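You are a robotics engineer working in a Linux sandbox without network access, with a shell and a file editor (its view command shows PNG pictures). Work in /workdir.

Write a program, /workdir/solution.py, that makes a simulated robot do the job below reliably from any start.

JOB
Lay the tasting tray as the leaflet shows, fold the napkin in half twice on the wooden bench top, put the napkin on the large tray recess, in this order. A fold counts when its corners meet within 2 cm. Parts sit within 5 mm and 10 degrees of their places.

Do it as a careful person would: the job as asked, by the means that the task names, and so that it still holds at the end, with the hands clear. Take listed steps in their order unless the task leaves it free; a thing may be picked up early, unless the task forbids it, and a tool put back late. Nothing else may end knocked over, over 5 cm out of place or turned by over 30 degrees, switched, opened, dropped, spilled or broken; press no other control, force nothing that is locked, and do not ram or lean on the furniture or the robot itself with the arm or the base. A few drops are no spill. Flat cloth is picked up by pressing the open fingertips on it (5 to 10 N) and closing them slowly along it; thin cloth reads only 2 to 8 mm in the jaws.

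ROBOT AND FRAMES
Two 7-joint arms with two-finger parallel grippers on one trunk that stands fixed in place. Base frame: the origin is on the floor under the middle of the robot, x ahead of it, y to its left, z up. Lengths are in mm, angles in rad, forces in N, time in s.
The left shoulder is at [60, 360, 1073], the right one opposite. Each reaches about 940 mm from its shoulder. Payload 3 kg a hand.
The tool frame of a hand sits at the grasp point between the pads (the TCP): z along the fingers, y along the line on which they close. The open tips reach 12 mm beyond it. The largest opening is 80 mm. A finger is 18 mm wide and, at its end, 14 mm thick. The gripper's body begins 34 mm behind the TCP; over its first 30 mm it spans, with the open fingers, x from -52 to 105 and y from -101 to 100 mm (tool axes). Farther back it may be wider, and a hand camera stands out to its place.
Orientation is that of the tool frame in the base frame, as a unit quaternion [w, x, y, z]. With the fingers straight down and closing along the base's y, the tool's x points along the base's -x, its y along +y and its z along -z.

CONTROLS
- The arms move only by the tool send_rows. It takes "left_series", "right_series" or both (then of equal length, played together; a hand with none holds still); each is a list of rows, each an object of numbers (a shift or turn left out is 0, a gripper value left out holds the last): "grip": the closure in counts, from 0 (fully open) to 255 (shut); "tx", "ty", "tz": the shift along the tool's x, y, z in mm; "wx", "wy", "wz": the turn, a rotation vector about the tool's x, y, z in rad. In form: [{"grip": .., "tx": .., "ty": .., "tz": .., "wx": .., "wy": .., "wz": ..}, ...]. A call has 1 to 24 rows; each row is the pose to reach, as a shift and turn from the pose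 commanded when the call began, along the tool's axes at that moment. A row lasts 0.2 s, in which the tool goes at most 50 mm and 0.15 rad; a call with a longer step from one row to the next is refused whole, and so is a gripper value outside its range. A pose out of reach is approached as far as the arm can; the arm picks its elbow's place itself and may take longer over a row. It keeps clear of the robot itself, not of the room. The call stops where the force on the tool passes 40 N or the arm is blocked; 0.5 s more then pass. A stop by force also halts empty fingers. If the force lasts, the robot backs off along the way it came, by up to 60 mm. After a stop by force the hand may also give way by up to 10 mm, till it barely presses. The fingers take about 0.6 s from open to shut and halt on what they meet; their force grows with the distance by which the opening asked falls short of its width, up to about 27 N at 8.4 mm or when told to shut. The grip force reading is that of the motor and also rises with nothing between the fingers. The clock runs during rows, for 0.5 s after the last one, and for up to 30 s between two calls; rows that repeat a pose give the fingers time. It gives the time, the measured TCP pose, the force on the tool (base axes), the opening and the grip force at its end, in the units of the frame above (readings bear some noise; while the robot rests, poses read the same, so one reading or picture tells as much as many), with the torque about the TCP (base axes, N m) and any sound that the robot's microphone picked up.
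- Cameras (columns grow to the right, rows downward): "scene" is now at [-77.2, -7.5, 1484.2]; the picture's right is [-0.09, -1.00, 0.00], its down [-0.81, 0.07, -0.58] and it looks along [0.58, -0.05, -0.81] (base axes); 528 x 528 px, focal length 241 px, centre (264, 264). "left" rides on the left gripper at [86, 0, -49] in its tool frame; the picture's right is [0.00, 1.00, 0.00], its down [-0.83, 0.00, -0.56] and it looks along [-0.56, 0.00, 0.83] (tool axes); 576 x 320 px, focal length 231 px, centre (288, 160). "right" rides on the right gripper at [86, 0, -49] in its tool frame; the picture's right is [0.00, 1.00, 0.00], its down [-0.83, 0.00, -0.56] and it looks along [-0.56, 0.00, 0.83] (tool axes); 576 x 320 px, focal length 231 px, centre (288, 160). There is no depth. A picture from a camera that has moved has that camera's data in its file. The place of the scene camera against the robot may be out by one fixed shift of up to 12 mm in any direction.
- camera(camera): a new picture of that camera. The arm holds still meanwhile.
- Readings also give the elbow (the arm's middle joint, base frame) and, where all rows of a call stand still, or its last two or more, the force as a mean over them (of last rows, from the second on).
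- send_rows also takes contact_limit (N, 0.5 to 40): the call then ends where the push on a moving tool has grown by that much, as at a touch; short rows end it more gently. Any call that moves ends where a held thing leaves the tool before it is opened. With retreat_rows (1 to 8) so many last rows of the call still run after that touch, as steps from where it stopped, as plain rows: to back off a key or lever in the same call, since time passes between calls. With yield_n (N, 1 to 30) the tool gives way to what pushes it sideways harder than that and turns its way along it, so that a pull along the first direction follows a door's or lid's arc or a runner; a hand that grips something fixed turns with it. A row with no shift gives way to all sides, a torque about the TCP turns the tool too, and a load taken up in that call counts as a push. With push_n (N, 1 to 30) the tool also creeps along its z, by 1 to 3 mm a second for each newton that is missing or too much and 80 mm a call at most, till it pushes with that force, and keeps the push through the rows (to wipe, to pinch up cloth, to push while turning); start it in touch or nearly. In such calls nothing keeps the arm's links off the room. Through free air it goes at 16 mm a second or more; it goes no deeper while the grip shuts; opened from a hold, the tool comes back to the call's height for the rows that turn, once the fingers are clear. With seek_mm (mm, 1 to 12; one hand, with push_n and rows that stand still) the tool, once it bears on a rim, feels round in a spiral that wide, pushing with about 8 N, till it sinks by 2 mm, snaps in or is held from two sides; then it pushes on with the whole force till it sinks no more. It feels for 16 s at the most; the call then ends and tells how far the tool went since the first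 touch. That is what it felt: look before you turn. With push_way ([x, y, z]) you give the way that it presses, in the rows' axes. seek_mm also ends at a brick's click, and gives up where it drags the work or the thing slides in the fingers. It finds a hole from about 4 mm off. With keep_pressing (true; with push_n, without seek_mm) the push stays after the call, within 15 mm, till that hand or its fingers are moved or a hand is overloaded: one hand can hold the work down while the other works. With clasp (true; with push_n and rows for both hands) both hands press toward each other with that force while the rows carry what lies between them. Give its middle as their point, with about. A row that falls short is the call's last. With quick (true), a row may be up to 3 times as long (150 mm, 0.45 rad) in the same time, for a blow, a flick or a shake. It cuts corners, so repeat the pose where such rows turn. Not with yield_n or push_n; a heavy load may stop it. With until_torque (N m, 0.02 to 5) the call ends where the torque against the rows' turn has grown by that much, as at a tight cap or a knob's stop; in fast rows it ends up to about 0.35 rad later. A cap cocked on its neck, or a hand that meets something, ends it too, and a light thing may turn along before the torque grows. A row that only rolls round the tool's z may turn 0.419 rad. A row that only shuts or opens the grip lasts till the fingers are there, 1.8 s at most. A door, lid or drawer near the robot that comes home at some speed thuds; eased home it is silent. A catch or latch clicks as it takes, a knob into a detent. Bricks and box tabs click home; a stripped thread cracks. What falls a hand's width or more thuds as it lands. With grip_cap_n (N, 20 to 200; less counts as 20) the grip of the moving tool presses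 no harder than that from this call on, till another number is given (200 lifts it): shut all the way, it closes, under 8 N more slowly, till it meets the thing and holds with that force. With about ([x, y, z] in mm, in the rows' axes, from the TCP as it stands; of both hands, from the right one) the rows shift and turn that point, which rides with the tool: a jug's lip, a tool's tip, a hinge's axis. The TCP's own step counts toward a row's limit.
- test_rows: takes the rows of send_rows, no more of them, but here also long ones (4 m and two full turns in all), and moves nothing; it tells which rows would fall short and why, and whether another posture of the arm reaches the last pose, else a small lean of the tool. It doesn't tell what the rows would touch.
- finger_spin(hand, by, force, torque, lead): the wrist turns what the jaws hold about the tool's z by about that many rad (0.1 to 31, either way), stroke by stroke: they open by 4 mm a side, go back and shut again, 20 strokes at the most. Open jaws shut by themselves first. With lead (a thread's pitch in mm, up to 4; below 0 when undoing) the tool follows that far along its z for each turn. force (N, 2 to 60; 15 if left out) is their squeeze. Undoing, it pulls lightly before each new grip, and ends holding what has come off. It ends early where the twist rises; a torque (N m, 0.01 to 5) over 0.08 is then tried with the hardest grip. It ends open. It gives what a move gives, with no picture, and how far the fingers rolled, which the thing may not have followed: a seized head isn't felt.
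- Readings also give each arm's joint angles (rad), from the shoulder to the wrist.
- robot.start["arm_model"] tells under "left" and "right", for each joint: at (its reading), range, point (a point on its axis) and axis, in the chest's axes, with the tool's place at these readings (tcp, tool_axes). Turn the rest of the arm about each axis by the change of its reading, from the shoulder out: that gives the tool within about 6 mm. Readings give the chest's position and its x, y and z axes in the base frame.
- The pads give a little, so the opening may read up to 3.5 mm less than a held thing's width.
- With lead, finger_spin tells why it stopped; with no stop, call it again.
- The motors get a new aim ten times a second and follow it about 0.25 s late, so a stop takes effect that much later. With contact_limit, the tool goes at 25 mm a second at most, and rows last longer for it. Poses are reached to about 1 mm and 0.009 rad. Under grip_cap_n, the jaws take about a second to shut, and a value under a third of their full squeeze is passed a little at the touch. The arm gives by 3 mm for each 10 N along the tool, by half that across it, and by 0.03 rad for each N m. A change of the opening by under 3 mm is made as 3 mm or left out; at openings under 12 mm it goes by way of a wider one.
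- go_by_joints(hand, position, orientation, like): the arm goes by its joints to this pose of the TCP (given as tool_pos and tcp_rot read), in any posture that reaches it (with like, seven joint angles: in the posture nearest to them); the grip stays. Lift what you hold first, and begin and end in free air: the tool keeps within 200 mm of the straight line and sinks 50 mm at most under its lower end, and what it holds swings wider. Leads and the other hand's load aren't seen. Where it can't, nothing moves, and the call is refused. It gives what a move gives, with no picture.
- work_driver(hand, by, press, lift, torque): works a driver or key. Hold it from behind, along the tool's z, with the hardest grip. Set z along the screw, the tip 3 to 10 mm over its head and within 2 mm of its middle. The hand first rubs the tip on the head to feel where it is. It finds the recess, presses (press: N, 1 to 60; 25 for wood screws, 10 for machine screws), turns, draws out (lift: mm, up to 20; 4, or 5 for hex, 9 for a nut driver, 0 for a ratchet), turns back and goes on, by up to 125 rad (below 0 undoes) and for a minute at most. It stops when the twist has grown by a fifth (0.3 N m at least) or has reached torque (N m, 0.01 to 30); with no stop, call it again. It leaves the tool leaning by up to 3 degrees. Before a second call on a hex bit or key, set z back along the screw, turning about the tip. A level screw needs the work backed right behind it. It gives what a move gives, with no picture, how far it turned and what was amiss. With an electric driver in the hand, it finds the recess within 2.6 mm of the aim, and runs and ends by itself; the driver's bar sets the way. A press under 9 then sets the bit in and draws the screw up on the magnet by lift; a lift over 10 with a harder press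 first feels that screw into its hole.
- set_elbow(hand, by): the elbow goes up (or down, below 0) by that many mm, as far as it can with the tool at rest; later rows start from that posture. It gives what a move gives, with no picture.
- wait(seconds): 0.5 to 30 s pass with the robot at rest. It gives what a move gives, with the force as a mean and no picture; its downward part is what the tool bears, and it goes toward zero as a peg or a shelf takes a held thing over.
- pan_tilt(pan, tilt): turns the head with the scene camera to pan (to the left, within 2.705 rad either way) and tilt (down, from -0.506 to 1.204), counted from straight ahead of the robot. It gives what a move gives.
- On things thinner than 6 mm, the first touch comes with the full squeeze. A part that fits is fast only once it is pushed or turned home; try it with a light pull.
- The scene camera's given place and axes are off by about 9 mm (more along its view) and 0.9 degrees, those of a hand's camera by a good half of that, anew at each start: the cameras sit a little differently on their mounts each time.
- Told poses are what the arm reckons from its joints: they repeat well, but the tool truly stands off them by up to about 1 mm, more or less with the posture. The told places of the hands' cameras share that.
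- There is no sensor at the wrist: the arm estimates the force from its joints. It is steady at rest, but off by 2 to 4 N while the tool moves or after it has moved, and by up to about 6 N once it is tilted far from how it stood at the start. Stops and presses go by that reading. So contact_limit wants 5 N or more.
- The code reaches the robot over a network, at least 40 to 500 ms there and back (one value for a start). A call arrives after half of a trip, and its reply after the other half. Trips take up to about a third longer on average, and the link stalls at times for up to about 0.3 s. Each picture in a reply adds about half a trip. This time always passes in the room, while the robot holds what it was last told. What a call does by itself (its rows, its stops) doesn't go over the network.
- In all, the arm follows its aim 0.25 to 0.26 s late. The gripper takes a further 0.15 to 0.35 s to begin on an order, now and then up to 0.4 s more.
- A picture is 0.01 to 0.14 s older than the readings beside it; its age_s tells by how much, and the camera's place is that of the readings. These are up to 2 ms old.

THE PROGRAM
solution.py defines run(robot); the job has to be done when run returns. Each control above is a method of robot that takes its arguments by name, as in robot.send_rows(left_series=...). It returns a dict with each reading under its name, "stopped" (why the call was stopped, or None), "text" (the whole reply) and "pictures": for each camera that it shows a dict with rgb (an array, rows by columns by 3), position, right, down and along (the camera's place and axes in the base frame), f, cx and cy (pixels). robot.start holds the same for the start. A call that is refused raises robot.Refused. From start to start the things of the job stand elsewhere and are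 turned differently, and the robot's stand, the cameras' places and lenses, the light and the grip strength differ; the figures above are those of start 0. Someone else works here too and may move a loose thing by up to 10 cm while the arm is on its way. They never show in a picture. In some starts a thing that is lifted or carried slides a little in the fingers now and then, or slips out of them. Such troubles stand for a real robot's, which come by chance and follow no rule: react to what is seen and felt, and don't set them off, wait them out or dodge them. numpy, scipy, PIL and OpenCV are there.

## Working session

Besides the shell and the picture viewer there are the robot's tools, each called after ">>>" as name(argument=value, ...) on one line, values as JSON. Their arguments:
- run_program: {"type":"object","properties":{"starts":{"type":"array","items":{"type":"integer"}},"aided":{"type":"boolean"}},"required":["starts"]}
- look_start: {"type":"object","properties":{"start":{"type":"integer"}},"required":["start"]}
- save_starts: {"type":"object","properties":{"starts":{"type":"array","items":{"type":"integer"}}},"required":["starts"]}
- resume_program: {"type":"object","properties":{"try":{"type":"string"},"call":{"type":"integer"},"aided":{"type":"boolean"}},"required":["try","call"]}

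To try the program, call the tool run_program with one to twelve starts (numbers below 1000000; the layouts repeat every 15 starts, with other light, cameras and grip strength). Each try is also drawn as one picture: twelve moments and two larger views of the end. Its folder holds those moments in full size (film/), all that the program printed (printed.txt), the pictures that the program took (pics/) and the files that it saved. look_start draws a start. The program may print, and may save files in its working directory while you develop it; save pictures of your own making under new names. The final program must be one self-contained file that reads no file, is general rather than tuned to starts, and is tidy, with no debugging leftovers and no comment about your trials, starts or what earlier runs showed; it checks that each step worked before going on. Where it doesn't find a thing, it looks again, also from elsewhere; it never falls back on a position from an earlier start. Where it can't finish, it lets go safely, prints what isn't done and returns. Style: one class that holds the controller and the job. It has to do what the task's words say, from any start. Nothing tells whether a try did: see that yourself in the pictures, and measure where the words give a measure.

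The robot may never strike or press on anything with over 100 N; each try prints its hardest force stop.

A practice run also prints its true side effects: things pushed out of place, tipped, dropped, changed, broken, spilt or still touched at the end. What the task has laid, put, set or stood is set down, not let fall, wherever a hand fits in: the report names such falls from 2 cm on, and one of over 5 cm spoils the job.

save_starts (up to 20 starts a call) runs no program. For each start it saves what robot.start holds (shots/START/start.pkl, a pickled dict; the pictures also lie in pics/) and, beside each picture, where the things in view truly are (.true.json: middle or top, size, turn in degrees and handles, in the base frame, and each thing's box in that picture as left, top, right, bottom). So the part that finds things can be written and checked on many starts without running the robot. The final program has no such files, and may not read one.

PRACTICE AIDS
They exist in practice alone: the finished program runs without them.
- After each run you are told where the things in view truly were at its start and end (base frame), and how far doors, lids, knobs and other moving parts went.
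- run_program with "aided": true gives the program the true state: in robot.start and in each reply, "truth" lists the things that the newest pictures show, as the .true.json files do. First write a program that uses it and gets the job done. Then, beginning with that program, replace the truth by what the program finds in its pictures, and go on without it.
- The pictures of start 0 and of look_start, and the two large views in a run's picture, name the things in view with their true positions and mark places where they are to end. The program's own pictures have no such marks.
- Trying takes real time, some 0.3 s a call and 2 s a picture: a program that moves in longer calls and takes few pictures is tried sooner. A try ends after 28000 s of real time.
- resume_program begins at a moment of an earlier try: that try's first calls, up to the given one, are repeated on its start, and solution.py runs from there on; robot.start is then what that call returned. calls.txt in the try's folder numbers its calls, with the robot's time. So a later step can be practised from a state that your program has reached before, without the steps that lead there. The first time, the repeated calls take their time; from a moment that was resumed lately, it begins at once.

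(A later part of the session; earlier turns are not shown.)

```bash
cd /workdir/dev; cat p2_vision.py p3_tray.py
```

```text
    # ------------------------------------------------------------------ pictures

    def as_view(self, hand, picture, tool, gap):
        """A hand camera's picture with all that is needed to measure in it."""
        rgb = np.asarray(picture["rgb"], np.float32)[..., :3]
        view = Record(hand=hand, rgb=rgb, smooth=cv2.GaussianBlur(rgb, (0, 0), 0.7), tool=tool, gap=gap,
                      place=np.array(picture["position"], float), f=float(picture["f"]),
                      axes=Rotation.from_matrix(np.array([picture[k] for k in ("right", "down", "along")]).T).as_matrix(),
                      centre=np.array([picture["cx"], picture["cy"]], float) - 0.5)
        view.clear = self.clear_of_fingers(view)
        return view

    def shoot(self, hand):
        picture = self.robot.camera(camera=hand)["pictures"][hand]
        return self.as_view(hand, picture, self.pose(hand), self.gap(hand))

    def camera_pose(self, view, mount=None):
        """Where the camera truly is: its told pose corrected by the measured error of its mount."""
        mount = self.mount[view.hand] if mount is None else mount
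        return view.place + view.axes @ mount[:3], view.axes @ cv2.Rodrigues(np.radians(mount[3:]))[0]

    def project(self, view, points, mount=None):
        place, axes = self.camera_pose(view, mount)
        local = (np.asarray(points, float) - place) @ axes
        return view.centre + view.f * local[..., :2] / np.maximum(local[..., 2:], 1.0)

    def rays(self, view, pixels):
        place, axes = self.camera_pose(view)
        flat = (np.asarray(pixels, float) - view.centre) / view.f
        return place, self.unit(np.concatenate([flat, np.ones_like(flat[..., :1])], -1) @ axes.T)

    def on_level(self, view, pixels, height):
        """The points at this height that the pixels show."""
        place, ways = self.rays(view, pixels)
        return place + ways * (height - place[2]) / np.minimum(ways[..., 2:], -1e-3)

    @staticmethod
    def sample(image, pixels):
        """The image's values at fractional pixels; zero outside it."""
        flat = np.asarray(pixels, np.float32).reshape(-1, 2)
        width = 1024
        padded = np.zeros((-(-len(flat) // width) * width, 2), np.float32)
        padded[:len(flat)] = np.clip(flat, -1e4, 1e4)
        values = cv2.remap(image.astype(np.float32, copy=False), padded.reshape(-1, width, 2), None, cv2.INTER_LINEAR)
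        return values.reshape(len(padded), -1)[:len(flat)].reshape(np.shape(pixels)[:-1] + image.shape[2:])

    def clear_of_fingers(self, view):
        """A mask of the pixels that the hand's own fingers do not cover."""
        mask = np.ones(view.rgb.shape[:2], np.uint8)
        place, rot = view.tool
        slack = 1.5 if self.mount[view.hand].any() else 9.0
        for side in (-1, 1):
            corners = [(x * (half + slack), side * (view.gap / 2 + y), z)
                       for z, half, inner, outer in ((self.TIP + slack, 9, 0, 14), (-10, 9, 0, 17), (-34, 11, 0, 28))
                       for x in (-1, 1) for y in (inner - slack, outer + slack)]
            pixels = self.project(view, place + np.array(corners) @ rot.T)
            cv2.fillConvexPoly(mask, cv2.convexHull(np.round(pixels).astype(np.int32)), 0)
        mask[:2], mask[-2:], mask[:, :2], mask[:, -2:] = 0, 0, 0, 0
        return mask.astype(np.float32)

    def look_at(self, hand, target, distance, yaw=0.0, pitch=0.0, nearby=(0,)):
        """A picture of a point from a distance, from the first of the nearby pitches within reach, or None."""
        for extra in nearby:
            rot = self.facing(yaw, pitch + extra)
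            place = np.asarray(target, float) - rot @ (self.CAMERA_IN_TOOL + distance * np.array([-0.56, 0.0, 0.83]))
            if self.travel(hand, place, rot):
                return self.shoot(hand)
        return None

    @staticmethod
    def grid(low, high, cell, height):
        """Level points in rows along x and columns along y."""
        xs, ys = np.arange(low[0], high[0], cell), np.arange(low[1], high[1], cell)
        return np.stack(np.broadcast_arrays(xs[:, None], ys[None, :], height), -1).astype(float)

    def edge_offsets(self, view, pixels, normals, reach, image, sign):
        """How far along each normal the image has its steepest step, and how steep that is.
        sign 1 wants it brighter along the normal, -1 darker and 0 takes any change of colour."""
        steps = np.arange(-reach - 1, reach + 1.25, 0.5)
        along = np.array([-1.0, 0.0, 1.0])[:, None, None, None] * normals[:, None, ::-1] * [1, -1]
        line = pixels[:, None] + steps[:, None] * normals[:, None]
        profile = self.sample(image, line + along).mean(0)
        slope = profile[:, 2:] - profile[:, :-2]
        slope = sign * slope if sign else np.linalg.norm(slope, axis=-1)
        best = np.argmax(slope * (1 - 0.3 * (steps[1:-1] / (reach + 1)) ** 2), 1)
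        inner = np.clip(best, 1, slope.shape[1] - 2)
        before, peak, after = (slope[np.arange(len(best)), inner + k] for k in (-1, 0, 1))
        shift = np.clip(0.5 * (before - after) / np.minimum(before - 2 * peak + after, -1e-6), -1, 1)
        seen = (self.sample(view.clear, line).min(1) > 0.99) & (best == inner)
        return steps[1:-1][inner] + 0.5 * shift, np.where(seen, peak, 0.0)

    def image_normals(self, view, points, tangents, outward):
        """The pixels of points on edges, and the edges' normals in the picture, on the outward side."""
        pixels = self.project(view, points)
        normals = self.unit(self.project(view, points + tangents) - pixels)[:, ::-1] * [1, -1]
        side = np.sum(normals * (self.project(view, points + outward) - pixels), 1)
        return pixels, normals * np.where(side < 0, -1, 1)[:, None]

    # ------------------------------------------------------------------ the tray

    # In the tray's frame, x runs to its back, y to its left, and z is zero on the floor of the hollows.
    TRAY_HALF = np.array([110.0, 212.5])
    TRAY_BASE = 8.7
    TRAY_DEPTH = 3.6
    # Each hollow's middle and half sizes, named by what the leaflet puts there.
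    HOLLOWS = {"napkin": (0.0, 102.3, 102.0, 102.0),
               "lemon": (12.0, -43.0, 23.0, 23.0), "raspberry": (12.0, -109.1, 23.0, 23.0),
               "pistachio": (-58.1, -43.0, 23.0, 23.0), "chocolate": (-58.1, -109.1, 23.0, 23.0),
               "card": (78.2, -100.1, 5.3, 45.9),
               "inner fork": (-22.0, -159.2, 66.9, 7.8), "outer fork": (-22.0, -193.3, 66.9, 7.8)}

    def from_tray(self, points, tray=None):
        tray = self.tray if tray is None else tray
        return np.asarray(points, float) @ self.turn("z", tray[3]).T + tray[:3]

    def to_tray(self, points):
        return (np.asarray(points, float) - self.tray[:3]) @ self.turn("z", self.tray[3])

    @property
    def bench(self):
        return self.tray[2] - self.TRAY_BASE

    def search_tray(self, view, height):
        """The tray's rough pose (x, y, z, yaw) in a picture, and how well it matches."""
        cell = 3.0
        middle = self.on_level(view, view.centre, height)
        points = self.grid(middle[:2] - [350, 520], middle[:2] + [400, 520], cell, height)
        pixels = self.project(view, points)
        seen = self.sample(view.clear, pixels) > 0.99
        level = np.log(self.sample(view.smooth[..., 1], pixels) + 10)
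        level = np.where(seen, level - np.median(level[seen]), 0).astype(np.float32)
        patch = self.grid((-105, -210), (106, 211), cell, 0.0)
        best = (-1.0, None)
        for yaw in range(-24, 25, 3):
            local = patch @ self.turn("z", yaw)
            pattern = -(np.abs(local[..., :2]) < self.TRAY_HALF).all(-1).astype(np.float32)
            for x, y, half_x, half_y in self.HOLLOWS.values():
                pattern[(np.abs(local[..., 0] - x) < half_x) & (np.abs(local[..., 1] - y) < half_y)] = 0.3
            scores = cv2.matchTemplate(level, cv2.GaussianBlur(pattern, (0, 0), 0.8), cv2.TM_CCOEFF_NORMED)
            row, column = np.unravel_index(np.argmax(scores), scores.shape)
            if scores[row, column] > best[0]:
                best = (float(scores[row, column]), np.r_[points[row, column] - patch[0, 0], yaw])
        return best[1], best[0]

    def tray_edges(self, view, tray, reach, hollows):
        """Points on the hollows' edges (tray frame), where the picture shows them, and their normals."""
        points, outward = [], []
        for name in hollows:
            x, y, half_x, half_y = self.HOLLOWS[name]
            for axis, sign in itertools.product((0, 1), (-1, 1)):
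                half = (half_x, half_y)
                span = half[1 - axis] - 5
                for offset in np.linspace(-span, span, int(span / (3 + span / 30)) + 1):
                    point = np.array([x, y, 0.0])
                    point[axis] += sign * half[axis]
                    point[1 - axis] += offset
                    points.append(point)
                    outward.append(sign * np.eye(3)[axis])
        points, outward = np.array(points), np.array(outward)
        ways = outward @ self.turn("z", tray[3]).T
        wall_seen = np.sum((self.camera_pose(view)[0] - self.from_tray(points, tray)) * ways, 1) < 0
        points[~wall_seen, 2] = self.TRAY_DEPTH
        pixels, normals = self.image_normals(view, self.from_tray(points, tray), np.cross(ways, self.UP), ways)
        green = view.smooth[..., 1]
        offsets, slopes = self.edge_offsets(view, pixels, normals, reach, green, -1)
        good = slopes > 0.12 * self.sample(green, pixels + offsets[:, None] * normals) + 2
        return points[good], (pixels + offsets[:, None] * normals)[good], normals[good]

    def pad_edges(self, view, reach):
        """Points on the backs and ends of the dark finger pads, where the picture shows them, and their normals."""
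        place, rot = view.tool
        marks = [((9, side * (view.gap / 2 + 9.3), z), (0, side, 0)) for side in (-1, 1) for z in (-1, 2, 5)]
        marks += [((9, side * (view.gap / 2 + y), 9.9), (0, 0, 1)) for side in (-1, 1) for y in (3.5, 5, 6.5)]
        points, outward = (np.array(part, float) @ rot.T for part in zip(*marks))
        pixels, normals = self.image_normals(view, place + points, np.cross(outward, rot[:, 0]), outward)
        whole = Record(clear=np.ones_like(view.clear))
        offsets, slopes = self.edge_offsets(whole, pixels, normals, reach, view.smooth[..., 1], 1)
        good = slopes > 6
        return (place + points)[good], (pixels + offsets[:, None] * normals)[good], normals[good]

    def fit_tray(self, views, tray, hollows, calibrate=None, reaches=(6, 3, 2), pads=False):
        """Fits the tray's pose to the pictures and, for the hand named by calibrate, its camera's mount.
        Returns the pose and the share of the edge points found that agree with it."""
        tray, share = np.array(tray, float), 0.0
        level = tray[2]
        firmness = 0.05 if self.tray is None else 5.0
        for reach in reaches:
            edges = [self.tray_edges(view, tray, reach, hollows) for view in views]
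            if sum(len(points) for points, _, _ in edges) < 40:
                return tray, 0.0
            fingers = [(view, *self.pad_edges(view, 2 * reach)) for view in views if pads and view.hand == calibrate]

            def misses(values):
                mount = values[4:] if calibrate else None
                return np.concatenate([
                    np.sum((self.project(view, self.from_tray(points, values[:4]),
                                         mount if view.hand == calibrate else None) - found) * normals, 1)
                    for view, (points, found, normals) in zip(views, edges)])

            def residuals(values):
                pad_misses = [2 * np.sum((self.project(view, points, values[4:]) - found) * normals, 1)
                              for view, points, found, normals in fingers]
                return np.concatenate([misses(values), *pad_misses, [(values[2] - level) * firmness],
                                       values[4:] / [8, 8, 8, 1, 1, 1] if calibrate else []])

            values = least_squares(residuals, np.r_[tray, self.mount[calibrate] if calibrate else []],
                                   loss="soft_l1", f_scale=reach / 8).x
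            tray, share = values[:4], float(np.mean(np.abs(misses(values)) < 0.8))
            if calibrate:
                self.mount[calibrate] = values[4:]
        return tray, share
```

```bash
cd /workdir/dev; cat p6_cloth.py
```

```text
    # ------------------------------------------------------------------ seeing the napkin

    def napkin_outline(self, view, height=2.0):
        """The napkin's outline on the bench, counter-clockwise at every millimetre, and which of its points
        are truly its rim rather than the picture's; or None."""
        low = np.array([480.0, self.tray[1] - 100])
        pixels = self.project(view, self.grid(low, low + [560, 900], 1.0, self.bench + height))
        seen = self.sample(view.clear, pixels) > 0.99
        cloth = (self.sample(self.likeness(view, "napkin"), pixels) > 0.5) & seen
        cloth = cv2.morphologyEx(cloth.astype(np.uint8), cv2.MORPH_OPEN, np.ones((3, 3), np.uint8))
        cloth = cv2.morphologyEx(cloth, cv2.MORPH_CLOSE, np.ones((5, 5), np.uint8))
        contours = cv2.findContours(cloth, cv2.RETR_EXTERNAL, cv2.CHAIN_APPROX_NONE)[0]
        contour = max(contours, key=cv2.contourArea, default=None)
        if contour is None or cv2.contourArea(contour) < 1500:
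            return None
        cells = ndimage.gaussian_filter1d(contour[:, 0, ::-1].astype(float), 1.5, axis=0, mode="wrap")
        run = np.r_[0, np.cumsum(np.linalg.norm(np.diff(cells, axis=0), axis=1))]
        cells = np.stack([np.interp(np.arange(run[-1]), run, column) for column in cells.T], -1)
        inner = ndimage.binary_erosion(seen, iterations=4)
        return Record(points=low + cells, sure=inner[tuple(np.round(cells).astype(int).T)],
                      area=cv2.contourArea(contour))

    def corner_at(self, outline, index, legs=(10, 45)):
        """The corner at an outline's point: its tip, the way into the cloth, its opening angle, and whether
        it is clean, that is square, sharp and in full view."""
        point = outline.points[index]
        sides = [np.take(outline.points, index + side * np.arange(*legs), 0, mode="wrap") for side in (-1, 1)]
        ways = self.unit([side[len(side) // 2:].mean(0) - side[:len(side) // 2].mean(0) for side in sides])
        opening = (self.heading(ways[0]) - self.heading(ways[1])) % 360
        inward = self.level(self.heading(ways[1]) + opening / 2)
        tip, blunt = point, np.inf
        if 40 < opening < 140:
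            meeting = sides[0].mean(0) + ways[0] * np.linalg.solve(ways.T, sides[1].mean(0) - sides[0].mean(0))[0]
            blunt = np.linalg.norm(outline.points - meeting, axis=1).min()
            tip = meeting if blunt < 6 else point
        sure = bool(np.take(outline.sure, index + np.arange(-25, 26), mode="wrap").all())
        return Record(tip=tip, inward=inward, opening=opening, index=index, sure=sure, blunt=blunt,
                      clean=sure and blunt < 6 and 68 < opening < 112)

    def farthest_corner(self, outline, way):
        return self.corner_at(outline, int(np.argmax(outline.points @ np.asarray(way, float)[:2])))

    def corners(self, outline):
        """All corners that stand out from an outline."""
        ahead, behind = (np.roll(outline.points, shift, 0) - outline.points for shift in (-22, 22))
        sharpness = np.where(ahead[:, 0] * behind[:, 1] > ahead[:, 1] * behind[:, 0],
                             np.linalg.norm(ahead + behind, axis=1), 0)
        peaks = (sharpness == ndimage.maximum_filter1d(sharpness, 35, mode="wrap")) & (sharpness > 16)
        return [self.corner_at(outline, int(index)) for index in np.flatnonzero(peaks)]

    def crookedness(self, outline, first, last):
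        """How far a stretch of an outline strays from the straight line between its ends."""
        points = np.take(outline.points, np.arange(min(first, last), max(first, last) + 1), 0, mode="wrap")
        return float(np.abs((points - points[0]) @ self.level(self.heading(points[-1] - points[0]) + 90)).max())

    def rectangle(self, outline):
        """The rectangle round an outline: its middle, its short and long side, the heading of the long one,
        and the share of it that is cloth."""
        middle, sides, angle = cv2.minAreaRect(outline.points.astype(np.float32))
        return Record(middle=np.array(middle), short=min(sides), long=max(sides), fill=outline.area / np.prod(sides),
                      yaw=angle + 90 * (sides[1] > sides[0]))

    def hanging_shape(self):
        """Points that the lower part of the napkin fills as it hangs from the left hand. The right hand looks at it
        from three sides, from so low that nothing on the bench is behind it."""
        top = self.pose("left")[0]
        axes = [np.arange(*span, 3.0) for span in (top[0] + [-135, 135], top[1] + [-135, 135], (self.bench + 125, top[2] - 110))]
        cells = np.stack(np.meshgrid(*axes, indexing="ij"), -1)
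        votes = np.zeros(cells.shape[:3], int)
        self.set_gap("right", 80)
        for yaw in (112, 52, 82):
            view = self.look_at("right", self.over_bench(top, 220), 280, yaw, 70, (0, -8))
            if view is not None:
                pixels = self.project(view, cells)
                cloth = self.sample(cv2.dilate(self.likeness(view, "napkin"), np.ones((3, 3))), pixels) > 0.4
                votes += np.where(cloth, 1, -3) * (self.sample(view.clear, pixels) > 0.99)
        labels, count = ndimage.label(votes >= 2, np.ones((3, 3, 3)))
        sizes = np.bincount(labels.ravel())[1:]
        if not count or sizes.max() < 300:
            raise self.Trouble("the napkin is not seen to hang from the fingers")
        return cells[labels == 1 + np.argmax(sizes)]

    # ------------------------------------------------------------------ handling cloth

    BODY_HEIGHT = 19.0
    PINCH_DEPTH = 18.0

    def level(self, yaw):
        return self.turn("z", yaw)[:2, 0]

    def over_bench(self, point, height):
        return np.r_[point[:2], self.bench + height]

    def reaching(self, hand, place, yaw, pitch=0.0):
        """A pose with the fingers down, leaning away from the shoulder as far as it takes to get there,
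        and raised if the hand would then touch the bench or its body the tray."""
        place = np.array(place, float)
        outward = (place - self.forward(hand, self.joints(hand))[2][1]) * [1, 1, 0]
        for angle in (0, 8, -8, 16, 24, 32, 42, 50):
            rot = self.turn(np.cross(outward, self.UP), angle) @ self.facing(yaw, pitch)
            if self.posture(hand, place + 6 * self.unit(outward), rot) is not None:
                break
        depth = max(self.hand_depth(rot, 0.0) + 3, self.hand_depth(rot, 0.0, slice(2)) + self.BODY_HEIGHT)
        return np.r_[place[:2], max(place[2], self.bench + depth)], rot

    def pinching_pose(self, hand, point, yaws, gap):
        """A pose within reach that has both fingertips on the bench around a point, or None. It is the most upright
        one that closes most nearly the way of the first yaw."""
        for pitch, yaw in sorted(itertools.product((0, 7, -7, 14, -14, -22, -30, -35), yaws),
                                 key=lambda pair: abs(pair[0]) + abs(self.wrap(pair[1] - yaws[0], 180))):
            rot = self.facing(yaw, pitch)
            place = self.over_bench(point, self.hand_depth(rot, gap, slice(2, None))) - rot[:, 2] * [8, 8, 0]
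            if all(self.posture(hand, place + shift, rot) is not None for shift in ([3, 0, -6], [0, 0, 60])):
                return place, rot
        return None

    def has_cloth(self, hand):
        return 0.6 < self.gap(hand) < 16 and self.state[hand + "_grasp_force"] > 3

    def pinch(self, hand, point, yaws, gap, force=7):
        """Presses the open fingertips on the cloth, closes them slowly and tells whether they hold it."""
        pose = self.pinching_pose(hand, point, yaws, gap)
        if pose is None:
            raise self.Trouble("the place for a pinch is out of reach")
        place, rot = pose
        self.set_gap(hand, gap)
        if not (self.travel(hand, place + 50 * self.UP, rot) and self.line(hand, place + 24 * self.UP, rot, step=12)):
            raise self.Trouble("a hand was stopped on its way to the napkin")
        self.line(hand, place - 6 * self.UP, rot, step=1.6, contact_limit=6)
        rows = [{}] * (2 * force - 12) + [{"grip": self.counts(g)} for g in np.linspace(gap, 0, int(gap / 6) + 1)]
        self.call("send_rows", **{hand + "_series": rows}, push_n=force)
        if not self.has_cloth(hand):
            self.release(hand)
        return self.has_cloth(hand)

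    def pinch_rim(self, hand, corner, turns=(0, 180), deeper=0.0):
        """Pinches up a ridge that runs from a point of the outline into the cloth."""
        return self.pinch(hand, corner.tip + (self.PINCH_DEPTH + deeper) * corner.inward,
                          self.heading(corner.inward) + np.array(turns), 44)

    def take_corner(self, hand, near, yaw, turns):
        """Pinches the corner that points towards a hand that faces this way, and returns it."""
        for deeper in (0, 3, 8):
            corner = self.see_corner(hand, near, yaw)
            if self.pinch_rim(hand, corner, turns, deeper):
                return corner
            near = corner.tip + 25 * corner.inward
        raise self.Trouble("the pinch at a corner caught nothing")

    def release(self, *hands, gap=30.0):
        self.call("send_rows", **{hand + "_series": [{"grip": self.counts(max(g, self.gap(hand)))}
                                                     for g in np.linspace(10, gap, 4)] for hand in hands})
        self.follow({hand: [(self.pose(hand)[0] + 50 * self.UP, self.pose(hand)[1])] for hand in hands}, step=12)

    def yaw_of(self, hand):
        """The hand's yaw, counted on through the range that its wrist turns through."""
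        (place, rot), angles = self.pose(hand), self.joints(hand)
        rough = self.heading(place - self.forward(hand, angles)[2][1]) + np.degrees(angles[6]) * (1 if hand == "left" else -1)
        return rough + self.wrap(self.heading(rot[:, 1]) - 90 - rough)

    def catch_tip(self):
        """The right hand takes the lowest tip of the napkin that hangs from the left one."""
        for bite in (16, 20, 26):
            shape = self.hanging_shape()
            above = shape[:, 2].min() - self.bench - 215
            if above > 35:
                self.line("left", self.pose("left")[0] - above * self.UP, step=12)
                self.call("wait", seconds=1.0)
                shape = self.hanging_shape()
            lowest = shape[shape[:, 2] < shape[:, 2].min() + 4]
            lowest = lowest[np.argmin(np.linalg.norm(lowest - lowest.mean(0), axis=1))]
            near = shape[(np.abs(shape[:, 2] - lowest[2] - bite) < 7) & (np.linalg.norm(shape - lowest, axis=1) < bite + 22)]
            point = np.r_[near[:, :2].mean(0), lowest[2] + bite]
            above = shape[(shape[:, 2] > point[2]) & (shape[:, 2] < point[2] + 70)][::3]
            poses = [(point + 3 * rot[:, 2], rot) for rot in (self.facing(yaw, 100) for yaw in (70, 85, 55, 100, 40))]
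            poses.sort(key=lambda pose: -min(self.clearance(*pose, 80, above), 8) // 4)
            place, rot = next((pose for pose in poses if self.posture("right", *pose) is not None), poses[0])
            dip = min(35, place[2] - self.bench - self.hand_depth(rot) - 8) * self.UP
            way = [(place - 130 * rot[:, 2] * [1, 1, 0] - dip, rot), (place - 15 * rot[:, 2] * [1, 1, 0] - dip, rot)]
            if self.follow({"right": way}, step=25) and self.line("right", place, rot, step=8):
                self.set_gap("right", 0, rows=6)
                if self.has_cloth("right"):
                    return
                self.set_gap("right", 80)
            self.follow({"right": way[::-1]}, step=25)
        raise self.Trouble("the hanging tip of the napkin was not caught")

    def span(self):
        return float(np.linalg.norm(self.pose("left")[0] - self.pose("right")[0]))

    def stretch(self, most):
        """Takes the left hand away from the right one till the napkin is taut, eases it, and returns the span."""
        (left, rot), right = self.pose("left"), self.pose("right")[0]
        way = self.unit(left - right)
        self.line("left", right + most * way, rot, step=4, contact_limit=6)
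        self.line("left", self.pose("left")[0] - 10 * way, rot, step=10)
        return self.span()

    def lead(self, step=18.0, **paths):
        """Takes hands that hold cloth through stations (point, height, yaw and, if wanted, pitch),
        and sees that they still hold it."""
        done = self.follow({hand: [self.reaching(hand, self.over_bench(point, height), *turns)
                                   for point, height, *turns in path] for hand, path in paths.items()}, step=step)
        if not all(self.has_cloth(hand) for hand in paths):
            raise self.Trouble("the napkin slipped out of the fingers")
        if not done:
            raise self.Trouble("a hand that held the napkin was stopped")

    def lead_pair(self, stations, heading, span, stances=((45, 0), (45, 0)), step=18.0):
        """Takes both hands abreast through stations (middle, height). On the way to the first one they swing round
        to this heading and span, and each to its stance: how far it is turned inward, and its pitch."""
        (left, left_rot), (right, right_rot) = (self.pose(hand) for hand in self.HANDS)
        last = np.r_[(left + right)[:2] / 2, np.linalg.norm((left - right)[:2]), left[2] - self.bench, right[2] - self.bench,
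                     self.wrap(self.heading(left - right) - 90), self.yaw_of("left"), self.yaw_of("right"),
                     [self.heading(-rot[2, ::-2]) for rot in (left_rot, right_rot)]]
        (left_splay, left_pitch), (right_splay, right_pitch) = stances
        paths = {hand: [] for hand in self.HANDS}
        for middle, height in stations:
            goal = np.r_[middle, span, height, height, heading, heading - left_splay, heading + right_splay,
                         left_pitch, right_pitch]
            for values in np.linspace(last, goal, 2 + int(np.abs(goal - last)[5:].max() / 20))[1:]:
                for index, hand in enumerate(self.HANDS):
                    point = values[:2] + (0.5 - index) * values[2] * self.level(values[5] + 90)
                    paths[hand].append((point, *values[[3 + index, 6 + index, 8 + index]]))
            last = goal
        self.lead(step, **paths)

    def lift_clear(self, *hands, height=60.0):
        """Takes hands that have pinched cloth straight up from the bench."""
        places = {hand: self.pose(hand)[0] for hand in hands}
        self.follow({hand: [(self.over_bench(place, max(height, place[2] - self.bench)), self.pose(hand)[1])]
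                     for hand, place in places.items()}, step=12)

    def see_corner(self, hand, near, yaw):
        """A close look at the corner that points towards a hand that faces this way."""
        self.set_gap(hand, 80)
        for _ in range(2):
            view = self.look_at(hand, self.over_bench(near, 0), 230, yaw, -15, (0, 10, 20, 30, 40))
            outline = view and self.napkin_outline(view)
            if not outline:
                break
            corner = self.farthest_corner(outline, -self.level(yaw))
            if corner.sure:
                return corner
            near = corner.tip
        raise self.Trouble("the napkin's corner is not where it was laid")
```

```bash
cd /workdir/dev; cat p7_fold.py; cat e_log.py e_cloth.py e_q.py
```

```text
    # ------------------------------------------------------------------ spreading the napkin

    SIDE = 300.0
    # The napkin is drawn out aslant, as the right hand reaches only the near right of the free bench.
    LANE_YAW = -35.0

    def find_lane(self, view):
        """Chooses the stretch of bare bench on which the napkin is drawn out and folded."""
        cell = 2.0
        cells = self.grid(self.tray[:2] + [-400, 60], self.tray[:2] + [220, 860], cell, self.bench + 2)
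        pixels = self.project(view, cells)
        seen = self.sample(view.clear, pixels) > 0.99
        rosy, cool, light = np.moveaxis(self.sample(self.tones(view), pixels), -1, 0)
        napkin = ndimage.binary_opening(self.sample(self.likeness(view, "napkin"), pixels) > 0.3, iterations=3)
        napkin = ndimage.binary_dilation(ndimage.binary_fill_holes(napkin), iterations=14)
        rough = np.abs(light - ndimage.median_filter(light, 15)) > 0.2
        taken = ((np.abs(rosy) > 0.07) | (np.abs(cool) > 0.13) | rough) & seen & ~napkin
        taken = self.ring_mean(taken.astype(np.float32), 0, 4) > 0.15
        taken |= (np.abs(self.to_tray(cells)[..., :2]) < self.TRAY_HALF).all(-1) | (np.cumsum(seen, 0) == 0)
        crowding = np.clip(1 - ndimage.distance_transform_edt(~taken) * cell / 25, 0, 1).astype(np.float32)
        patch = self.grid((-250, -250), (251, 251), cell, 0.0) @ self.turn("z", self.LANE_YAW)
        needed = (patch[..., 0] > 0.15 * patch[..., 1] - 55) & (patch[..., 0] < 156) & (np.abs(patch[..., 1]) < self.SIDE / 2)
        cost = cv2.filter2D(crowding, -1, needed.astype(np.float32), borderType=cv2.BORDER_REPLICATE)
        far_right = cells[..., :2] + self.turn("z", self.LANE_YAW)[:2, :2] @ [self.SIDE / 2, -self.SIDE / 2]
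        stretch = np.linalg.norm(far_right - self.forward("right", self.joints("right"))[2][1, :2], axis=-1)
        cost += 0.5 * cells[..., 0] + 0.3 * cells[..., 1] + 8 * np.maximum(stretch - 790, 0)
        row, column = np.unravel_index(np.argmin(cost), cost.shape)
        self.lane = Record(origin=cells[row, column, :2], yaw=self.LANE_YAW)
        beyond = np.flatnonzero(taken[:row, column - 70:column + 10].mean(1) > 0.8)
        self.brink = Record(origin=np.array([cells[beyond.max(initial=0), 0, 0], self.lane.origin[1] - 100]), yaw=0.0)

    def spot(self, lane, along, across=0.0):
        """A point of a lane: along the way that the napkin is drawn out, and to the left of it."""
        return lane.origin + along * self.level(lane.yaw) + across * self.level(lane.yaw + 90)

    def along(self, lane, stations, span, across=0.0, step=14.0, **options):
        """Takes both hands through stations (along, height) of a lane, a span apart."""
        self.lead_pair([(self.spot(lane, along, across), height) for along, height in stations], lane.yaw, span,
                       step=step, **options)

    def survey_napkin(self):
        """The napkin's whole outline, seen from above with both hands out of the way."""
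        self.take_turn("left")
        self.set_gap("left", 80)
        places = [self.from_tray((x, y, 0)) for x, y in ((-55, 430), (-120, 500), (-20, 260), (-150, 250))]
        outline = None
        while places:
            view = self.look_at("left", self.over_bench(places.pop(0), 0), 380, 0, -15, (0, 10, 20))
            if view is None:
                continue
            if self.lane is None:
                self.find_lane(view)
            last, outline = outline, self.napkin_outline(view) or outline
            if outline and (outline.sure.mean() > 0.97 or last):
                break
            if outline:
                places.insert(0, outline.points.mean(0) + [30, 0])
        if outline is None:
            raise self.Trouble("the napkin is not in sight")
        return outline

    def rim_hold(self, outline):
        """A place within the left hand's reach on the rim, a hand's width from one of the corners:
        best on a straight edge beside a square corner."""
        holds = []
        for corner, side in itertools.product(self.corners(outline), (-1, 1)):
            flaws = (self.crookedness(outline, corner.index + 8 * side, corner.index + 105 * side)
                     + abs(corner.opening - 90) / 6 + min(corner.blunt, 12) / 2 + 20 * (not corner.sure))
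            holds.append((flaws, self.corner_at(outline, (corner.index + 80 * side) % len(outline.points), (2, 20))))
        for _, hold in sorted(holds, key=lambda entry: entry[0]):
            if self.pinching_pose("left", hold.tip + self.PINCH_DEPTH * hold.inward,
                                  self.heading(hold.inward) + np.array([0, 180]), 44):
                return hold
        return self.farthest_corner(outline, [-1, 0])

    def take_two_corners(self, outline):
        """Gets two neighbouring corners into the hands. Hung from its rim, the napkin has a corner lowest; hung
        from the rim and that corner, it has a neighbour of it lowest, which is drawn onto the bench and pinched."""
        if not self.pinch_rim("left", self.rim_hold(outline)):
            raise self.Trouble("the pinch at the napkin's rim caught nothing")
        yaw = float(np.clip(self.yaw_of("left"), -170, 70))
        self.lift_clear("left")
        self.lead(25, left=[((outline.points.mean(0) + self.spot(self.lane, 70)) / 2, 360, yaw),
                            (self.spot(self.brink, 90, -30), 570, yaw)])
        self.call("wait", seconds=1.5)
        self.catch_tip()
        length, stances = self.span(), ((-yaw, 0), (90, 30))
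        self.along(self.brink, [(70, 340)], length - 60, 10, step=20, stances=((-yaw, 0), (80, 75)))
        self.along(self.brink, [(60, 340)], length - 40, 10, stances=stances)
        span = self.stretch(length + 50)
        self.call("wait", seconds=1.0)
        self.along(self.brink, [(-55, 330), (-55, 130), (60, 110)], span, 20, step=18, stances=stances)
        self.lead_pair([(self.spot(self.brink, 265, 10), 110)], -8, span - 5, stances, step=14)
        self.lead(left=[(self.spot(self.brink, 290, min(span / 2 - 30, 130)), 40, yaw)])
        self.release("left")
        self.take_corner("left", self.spot(self.brink, 95, 20), 0, (0, -25))

    def put_napkin_down(self):
        """Draws the napkin onto the bench, however it is held, and takes the hands off it."""
        holder = next((hand for hand in self.HANDS if self.has_cloth(hand)), None)
        self.release(*(hand for hand in self.HANDS if hand != holder))
        if holder:
            self.take_turn(holder)
            here, yaw = self.pose(holder)[0], float(np.clip(self.yaw_of(holder), -120, 120))
            far = 290 if holder == "left" else 220
            stations = [(here, max(here[2] - self.bench, 300)), (self.spot(self.brink, 10, 20), 440),
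                        (self.spot(self.brink, 40, 20), 300), (self.spot(self.brink, far, 20), 110),
                        (self.spot(self.brink, far, 20), 40)]
            self.follow({holder: [self.reaching(holder, self.over_bench(point, height), yaw) for point, height in stations]},
                        step=22)
            self.release(holder)

    # ------------------------------------------------------------------ folding the napkin

    LONG_SPAN = SIDE - 28

    def near_corners(self, outlines, yaw):
        """The left and the right corner of the edge that is nearest to one who faces this way."""
        if not all(outlines):
            raise self.Trouble("the napkin is not in sight")
        return [self.farthest_corner(outline, -self.level(yaw - 45 * side)) for outline, side in zip(outlines, (1, -1))]

    def trailing_corners(self, span):
        """Swings the held edge back over the half that lies on the lane, and looks at the two corners of that half."""
        self.along(self.lane, [(140, 130), (75, 75)], span)
        return self.near_corners([self.napkin_outline(self.shoot(hand)) for hand in self.HANDS], self.LANE_YAW)

    def draw_out(self, span):
        """Lets the napkin hang from both hands and lays its lower half flat on the lane. Returns that half's corners."""
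        for _ in range(3):
            self.along(self.lane, [(-60, 330)], span, step=18)
            self.call("wait", seconds=1.0)
            far = 170.0
            self.along(self.lane, [(-45, 300), (65, 240), (far, 160)], span)
            for _ in range(3):
                corners = self.trailing_corners(span)
                flat = (all(corner.clean for corner in corners)
                        and abs(np.linalg.norm(corners[0].tip - corners[1].tip) - self.SIDE - 3) < 12)
                short = (self.lane.origin - corners[1].tip) @ self.level(self.LANE_YAW)
                if not flat or short < 12:
                    break
                far = min(far + short, 212)
                self.along(self.lane, [(140, 130), (far, 160)], span)
            if flat:
                return corners
            self.along(self.lane, [(110, 140), (20, 290)], span)
        raise self.Trouble("the napkin does not lie flat on the bench")

    def retake_right_corner(self, corners, span):
        """The corner that was caught in the air is laid on the bare bench and pinched afresh, close to its tip."""
        along, across = self.level(self.LANE_YAW), self.level(self.LANE_YAW + 90)
        left = corners[0].tip - 25 * along - 13 * across
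        right = corners[1].tip - 42 * along + max(self.SIDE - 8 - span, 0) * across
        self.lead(10, left=[(left, 55, self.LANE_YAW - 45), (left, 45, self.LANE_YAW - 45)],
                  right=[(right + 10 * along, 45, self.LANE_YAW + 45), (right, 20, self.LANE_YAW + 45)])
        self.release("right")
        self.take_corner("right", right + 15 * along, self.LANE_YAW + 30, (0,))
        self.lift_clear("right", height=45)
        self.along(self.lane, [(50, 105)], self.LONG_SPAN)

    def press_corners(self):
        """Lets go of the corners that both hands hold on the bench, and pats down the ridges that the pinches leave."""
        poses = {hand: self.pose(hand) for hand in self.HANDS}
        self.release(*self.HANDS)
        self.follow({hand: [(place + height * self.UP, rot, gap) for height, gap in ((50, 12), (30, 12), (-3, 12), (60, 12))]
                     for hand, (place, rot) in poses.items()}, step=8)

    def first_fold(self, outline):
        """Opens the napkin, lays one half on the lane and the corners of the other half on its corners."""
        self.take_two_corners(outline)
        self.lift_clear(*self.HANDS)
        self.along(self.lane, [(20, 240), (-40, 330)], 222, step=18)
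        span = self.stretch(self.SIDE + 10)
        self.retake_right_corner(self.draw_out(span), span)
        corners = self.trailing_corners(self.LONG_SPAN)
        if not all(corner.clean for corner in corners):
            raise self.Trouble("the lower corners no longer lie flat")
        yaws = [self.LANE_YAW - 45, self.LANE_YAW + 45]
        self.lead(8, **{hand: [(corner.tip + (self.PINCH_DEPTH - 1) * self.level(yaw), height, yaw) for height in (40, 19)]
                        for hand, corner, yaw in zip(self.HANDS, corners, yaws)})
        self.press_corners()

    def second_fold(self, outline):
        """Lifts the strip by a ridge across its middle, so that its halves hang together, and draws them over the bench's
        front edge, which wipes them flat. The new crease ends up facing the tray."""
        left, right = (corner.tip for corner in self.near_corners([outline] * 2, self.LANE_YAW))
        yaw = self.heading(left - right) - 90
        middle = (left + right) / 2 + self.SIDE / 4 * self.level(yaw)
        if not self.pinch("left", middle, (yaw,), 78, 10):
            raise self.Trouble("the pinch at the strip's middle caught nothing")
        self.lift_clear("left")
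        self.lead(10, left=[(middle, 210, yaw)])
        base = np.array([self.brink.origin[0], self.from_tray((0, self.TRAY_HALF[1], 0))[1]])
        self.lead(left=[(base + [-50, 230], 210, -90)])
        self.call("wait", seconds=1.0)
        self.lead(12, left=[(base + (x, y), height, turn) for x, y, height, turn in (
            (-50, 230, 45, -90), (60, 230, 35, -90), (160, 230, 32, -90), (208, 205, 30, -120), (220, 160, 28, -155),
            (180, 85, 24, -190), (178, 76, 20, -190))])
        self.release("left")

    def carry_napkin(self, outline):
        """Draws the folded napkin by its last crease over the tray's rim, and squares it up in the recess."""
        square = self.rectangle(outline)
        yaw = self.wrap(square.yaw, 90) - 90
        local = (outline.points - square.middle) @ self.turn("z", yaw)[:2, :2]
        crease = local[np.abs(local[:, 1]) < 12, 0].max()
        self.take_turn("right")
        if not any(self.pinch("right", square.middle + (crease - depth) * self.level(yaw), yaw - np.arange(0, 41, 10), 36)
                   for depth in (9, 14)):
            raise self.Trouble("the pinch at the folded napkin caught nothing")
        self.lift_clear("right", height=42)
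        self.lead(8, right=[(self.from_tray((x, y, 0)), height, self.tray[3] + turn) for x, y, height, turn in (
            (15, 175, 42, -70), (3, 80, 40, -90), (0, 40, 30, -90))])
        goal = self.from_tray((*self.HOLLOWS["napkin"][:2], 0))[:2]
        for _ in range(3):
            view = self.look_at("left", self.from_tray((0, 160, 0)), 300, -60, 15, (0, 10, 20))
            far, near = self.near_corners([view and self.napkin_outline(view, 12)] * 2, self.tray[3] - 90)
            askew = self.wrap(self.heading(far.tip - near.tip) - self.tray[3])
            middle = (far.tip + near.tip) / 2 + square.long / 2 * self.level(self.tray[3] + askew - 90)
            if np.linalg.norm(goal - middle) < 2.5 and abs(askew) < 5 or np.linalg.norm(goal - middle) > 40:
                break
            arm = self.turn("z", -askew)[:2, :2] @ (self.pose("right")[0][:2] - middle)
            self.lead(4, right=[(goal + arm, 28, self.yaw_of("right") - askew)])
        self.release("right")

    def is_folded(self, outline, long):
        shape = self.rectangle(outline)
        return -12 < shape.long - long < 32 and -12 < shape.short - self.SIDE / 2 < 22 and shape.fill > 0.85

    def do_napkin(self):
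        folds = 0
        for _ in range(self.ROUNDS):
            try:
                outline = self.survey_napkin()
                if folds == 2 and self.is_folded(outline, self.SIDE / 2):
                    self.carry_napkin(outline)
                    return
                if folds == 1 and self.is_folded(outline, self.SIDE):
                    self.second_fold(outline)
                    folds = 2
                else:
                    self.first_fold(outline)
                    folds = 1
            except self.Trouble as trouble:
                self.note(trouble)
                folds = 0
                self.put_napkin_down()
        raise self.Trouble("the napkin could not be folded")

    ROUNDS = 4


import pickle, traceback, time, os
np.set_printoptions(precision=1, suppress=True, linewidth=170)
class Dev(TastingJob):
    out = None
    def log(self, *a):
        if Dev.out is None: Dev.out = open('log.txt', 'w')
        print('%.0f' % self.state['clock'], *a, file=Dev.out, flush=True)
    def shoot(self, hand):
        o = self.robot.camera(camera=hand)
        v = self.as_view(hand, o['pictures'][hand], self.pose(hand), self.gap(hand))
        v.truth = o.get('truth', [])
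        self.last_truth = v.truth
        self.shots = getattr(self, 'shots', [])
        import inspect
        tag = '/'.join(f.function for f in inspect.stack()[1:5] if f.function not in ('look_at', 'wrapped', 'run', '<listcomp>', '<module>', '_run_code', '_run_module_as_main'))
        v.index = len(self.shots)
        self.shots.append(dict(hand=hand, pic=o['pictures'][hand], tool=v.tool, gap=v.gap, truth=v.truth, tag=tag, clock=self.state['clock'],
                               tray=None if self.tray is None else self.tray.copy(), other=self.pose('left' if hand == 'right' else 'right')))
        nap = [t for t in v.truth if t['name'] == 'napkin']
        if nap and getattr(self, 'show_napkin', False): self.log('   shot', v.index, hand, tag, np.array(nap[0]['own_corners']).astype(int).tolist(), nap[0]['lies_open'])
        return v
    def call(self, control, **a):
        ok = super().call(control, **a)
        if not ok: self.log('  STOP', self.state['stopped'][:70].replace('the force on the tool','F').replace('stopped in ','').replace('changed by as much as','chg'), 'z', [(round(float(self.pose(h)[0][2]),1), self.state[h+'_force']) for h in self.HANDS if h+'_series' in a])
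        extra = [x for x in self.state['text'].split('\n') if not x.startswith(('left', 'right', 'chest', 'head', 'clock', 'stopped'))]
        extra = [x for x in extra if x.strip() and 'stops so far' not in x and 'picture' not in x]
        if extra: self.log('  TEXT', str(extra)[:160])
        return ok
    def truth_of(self, part):
        key = {'cake': 'petit', 'fork': 'fork', 'card': 'card'}[part.kind]
        c = part.place + (27 * part.rot[:, 0] if part.kind == 'fork' else -4.4 * part.rot[:, 2] if part.kind == 'card' else 0)
        T = [t for t in self.last_truth if key in t['name']]
        if not T: return ''
        t = min(T, key=lambda t: np.linalg.norm(t['centre'] - c))
        return 'err %s yaw %.0f tilt %s/%.0f' % (c - t['centre'], self.wrap(self.heading(part.rot[:, 0]) - t['yaw'] - 90, 90), t['tilt'], np.degrees(np.arccos(min(1, part.rot[2, 2]))))
    def inspect(self, slot):
        p = super().inspect(slot); self.log('inspect', slot, p.place, '%.2f' % p.support, self.truth_of(p)); return p
    def search_for(self, slot):
        self.log('search', slot); super().search_for(slot)
    def pick(self, slot, hand, plan):
        ok = super().pick(slot, hand, plan)
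        self.log('pick', slot, hand, ok, 'cost %.1f' % plan.cost, plan.hold[0], 'pitch %.0f' % np.degrees(np.arcsin(plan.hold[1][2, 0])), 'lean', plan.lean, 'gap', self.gap(hand), self.state[hand + '_grasp_force']); return ok
    def put_down(self, slot, hand, plan, relay):
        h = plan.hold[0].copy()
        try: r = super().put_down(slot, hand, plan, relay)
        except self.Trouble as e: self.log('TROUBLE', e); raise
        if np.abs(h - plan.hold[0]).max() > 1: self.log('  HOLD changed', slot, h, plan.hold[0])
        return r
    def route(self, slot, hand, hold, place, rot):
        t = time.process_time(); w = super().route(slot, hand, hold, place, rot)
        top = max(p[2] for p, _ in w) - self.bench - hold[0][2] - self.STANCE[self.loose[slot].kind]
        self.log('  route', slot, len(w), 'top %.0f' % top, 'HIGH' if top > 45 else '', 'cpu %.1f' % (time.process_time() - t)); return w
    def carry(self, slot, hand, hold, place, rot):
        try: super().carry(slot, hand, hold, place, rot)
        finally:
            if 'truth' in self.robot.start:
                self.shoot(hand); self.log('  carried', slot, self.gap(hand), self.truth_of(self.held_part(hand, self.loose[slot], hold)))
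    def set_gap(self, hand, gap, rows=1, **k):
        if gap == 14 and 'truth' in self.robot.start:
            self.shoot(hand); t=[t for t in self.last_truth if 'card' in t['name']]
            if t: self.log('  card before release', self.to_tray(t[0]['centre']), t[0]['tilt'], self.to_tray(self.pose(hand)[0]))
        return super().set_gap(hand, gap, rows, **k)
    def follow(self, paths, **k):
        ok = super().follow(paths, **k)
        if not ok and not self.state['stopped']: self.log('  SHORT', {h: (self.pose(h)[0], p[-1][0], self.joints(h)) for h, p in paths.items()})
        return ok
    def measure_seated(self, slot, views):
        part, ok = super().measure_seated(slot, views)
        self.log('seated', slot, ok, part.place - self.seat(slot).place, '%.2f' % part.support, self.truth_of(part)); return part, ok
    def dump(self):
        pickle.dump(dict(shots=getattr(self, 'shots', []), mount=self.mount, tray=self.tray, wood=self.wood, laid=self.laid, extra=getattr(self, 'extra', None), model=self.model, more=getattr(self, 'more', {})), open('dump.pkl', 'wb'))


class Cl(Dev):
    show_napkin = False
    def note(self, t): self.log('NOTE', t)
    def mark(self, *a):
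        self.log('MARK', *a)
    def own(self):
        nap = [t for t in getattr(self, 'last_truth', []) if t['name'] == 'napkin']
        return np.array(nap[0]['own_corners'], float) if nap else None
    def held_corner(self, hand):
        C = self.own()
        if C is None: return ''
        d = np.linalg.norm(C - self.pose(hand)[0], axis=1); k = np.argsort(d)
        return 'c%d@%.0f c%d@%.0f' % (k[0], d[k[0]], k[1], d[k[1]])
    def snap(self, tag):
        o = self.robot.camera(camera='scene')
        self.more = getattr(self, 'more', {}); self.scenes = getattr(self, 'scenes', [])
        self.scenes.append((tag, self.state['clock'], o['pictures']['scene'], o.get('truth', [])))
        if any(t['name'] == 'napkin' for t in o.get('truth', [])): self.last_truth = o['truth']
        self.extra = self.scenes
    def pinch(self, hand, point, yaws, gap, *k):
        ok = super().pinch(hand, point, yaws, gap, *k)
        p, R = self.pose(hand)
        self.shoot(hand)
        self.log('pinch', hand[0], ok, p.round(), 'y%.0f p%.0f' % (self.yaw_of(hand), np.degrees(np.arcsin(-R[2, 0]))), 'gap', self.gap(hand), self.held_corner(hand))
        return ok
    def farthest_corner(self, o, way):
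        c = super().farthest_corner(o, way); C = self.own()
        t = '' if C is None else 'c%d@%.0f' % (np.argmin(np.linalg.norm(C[:, :2] - c.tip, axis=1)), np.linalg.norm(C[:, :2] - c.tip, axis=1).min())
        self.log('corner', c.tip.round(), '%.0f open %.0f blunt %.0f' % (self.heading(c.inward), c.opening, c.blunt), c.sure, c.clean, t); return c
    def hanging_shape(self):
        S = super().hanging_shape(); C = self.own(); p = S[S[:, 2] < S[:, 2].min() + 4].mean(0); top = self.pose('left')[0]
        self.log('hangs', (p - top).round(), '' if C is None else (C[np.argsort(C[:, 2])[:2]] - p).round().tolist()); return S
    def catch_tip(self):
        super().catch_tip(); self.shoot('right')
        self.log('caught', self.gap('right'), 'y%.0f' % self.yaw_of('right'), self.held_corner('right'))
    def stretch(self, most):
        a = self.span(); s = super().stretch(most); self.log('stretch %.0f -> %.0f of %.0f' % (a, s, most)); return s
    def find_lane(self, view):
        super().find_lane(view); self.log('lane', self.lane.origin, self.brink.origin); self.more = dict(getattr(self, 'more', {}), lane=self.lane.origin, brink=self.brink.origin)
    def call(self, control, **a):
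        if 'contact_limit' in a and self.lane is not None:
            return TastingJob.call(self, control, **a)
        ok = super().call(control, **a)
        if control == 'wait' and self.lane is not None:
            self.snap('hang'); self.log('hung', *[(h[0], self.gap(h), self.held_corner(h)) for h in self.HANDS if self.has_cloth(h)])
        return ok
    def report(self, tag):
        C = self.own()
        if C is not None: self.log('MARK', tag, 'd01 d12 d23 d30', np.linalg.norm(C - np.roll(C, -1, 0), axis=1).round(), 'diag', np.linalg.norm(C - np.roll(C, 2, 0), axis=1)[:2].round())
    def lane_xy(self, d): return (np.asarray(d)[..., :2] @ self.turn('z', self.LANE_YAW)[:2, :2]).round()
    def is_folded(self, o, long):
        r = self.rectangle(o); ok = super().is_folded(o, long); C = self.own(); t = ''
        if C is not None:
            pairs = sorted(itertools.combinations(range(4), 2), key=lambda p: np.linalg.norm(C[p[0]] - C[p[1]]))[:2 if long > 200 else 6]
            t = [(p, round(float(np.linalg.norm(C[p[0]] - C[p[1]])))) for p in pairs], self.lane_xy(C[:, :2] - self.lane.origin).tolist(), (C[:, 2] - 740).tolist()
        self.log('MARK folded', long, ok, '%.0fx%.0f fill %.2f' % (r.long, r.short, r.fill), t); return ok
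    def final(self):
        self.take_turn('left'); self.set_gap('left', 80)
        v = self.look_at('left', self.from_tray((0, 102, 0)), 330, 0, 0, (0, 10, 20, 30))
        t = [t for t in v.truth if t['name'] == 'napkin']
        if t: self.log('MARK final', (self.to_tray(t[0]['centre']) - [0, 102.3, 0]).round(), (self.to_tray(t[0]['own_corners']) - [0, 102.3, 0]).round().tolist())
    def take_two_corners(self, *a):
        self.log('STEP take_two_corners'); return super().take_two_corners(*a)
    def second_fold(self, *a):
        self.log('STEP second_fold'); return super().second_fold(*a)
    def carry_napkin(self, *a):
        self.log('STEP carry_napkin'); return super().carry_napkin(*a)
    def retake_right_corner(self, *a):
        self.log('STEP retake'); return super().retake_right_corner(*a)
    def release(self, *hands, **k):
        P = [self.pose(h)[0] for h in hands]
        super().release(*hands, **k)
        if len(hands) == 2:
            self.snap('released'); self.log('MARK released', self.lane_xy(np.array(P)[:, :2] - self.lane.origin).tolist(), self.corner_list())
    def corner_list(self):
        C = self.own(); return np.c_[self.lane_xy(C[:, :2] - self.lane.origin), C[:, 2] - 740].astype(int).tolist()
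    def trailing_corners(self, span):
        c = super().trailing_corners(span); self.log('MARK trailing', self.lane_xy(np.array([k.tip for k in c]) - self.lane.origin).tolist(), [k.clean for k in c], self.corner_list()); return c


def run(robot):
    j = Cl(robot)
    try:
        for view in j.calibrate():
            j.note_parts(view)
        for slot in j.CAKES + ("card",):
            if slot not in j.loose: j.search_for(slot)
        for slot in j.CAKES + ("card",):
            if j.to_tray(j.loose[slot].place)[1] > 225: j.lay(slot)
        j.log('LAID')
        j.do_napkin()
        j.final()
    except Exception:
        j.log(traceback.format_exc())
    j.dump()
```

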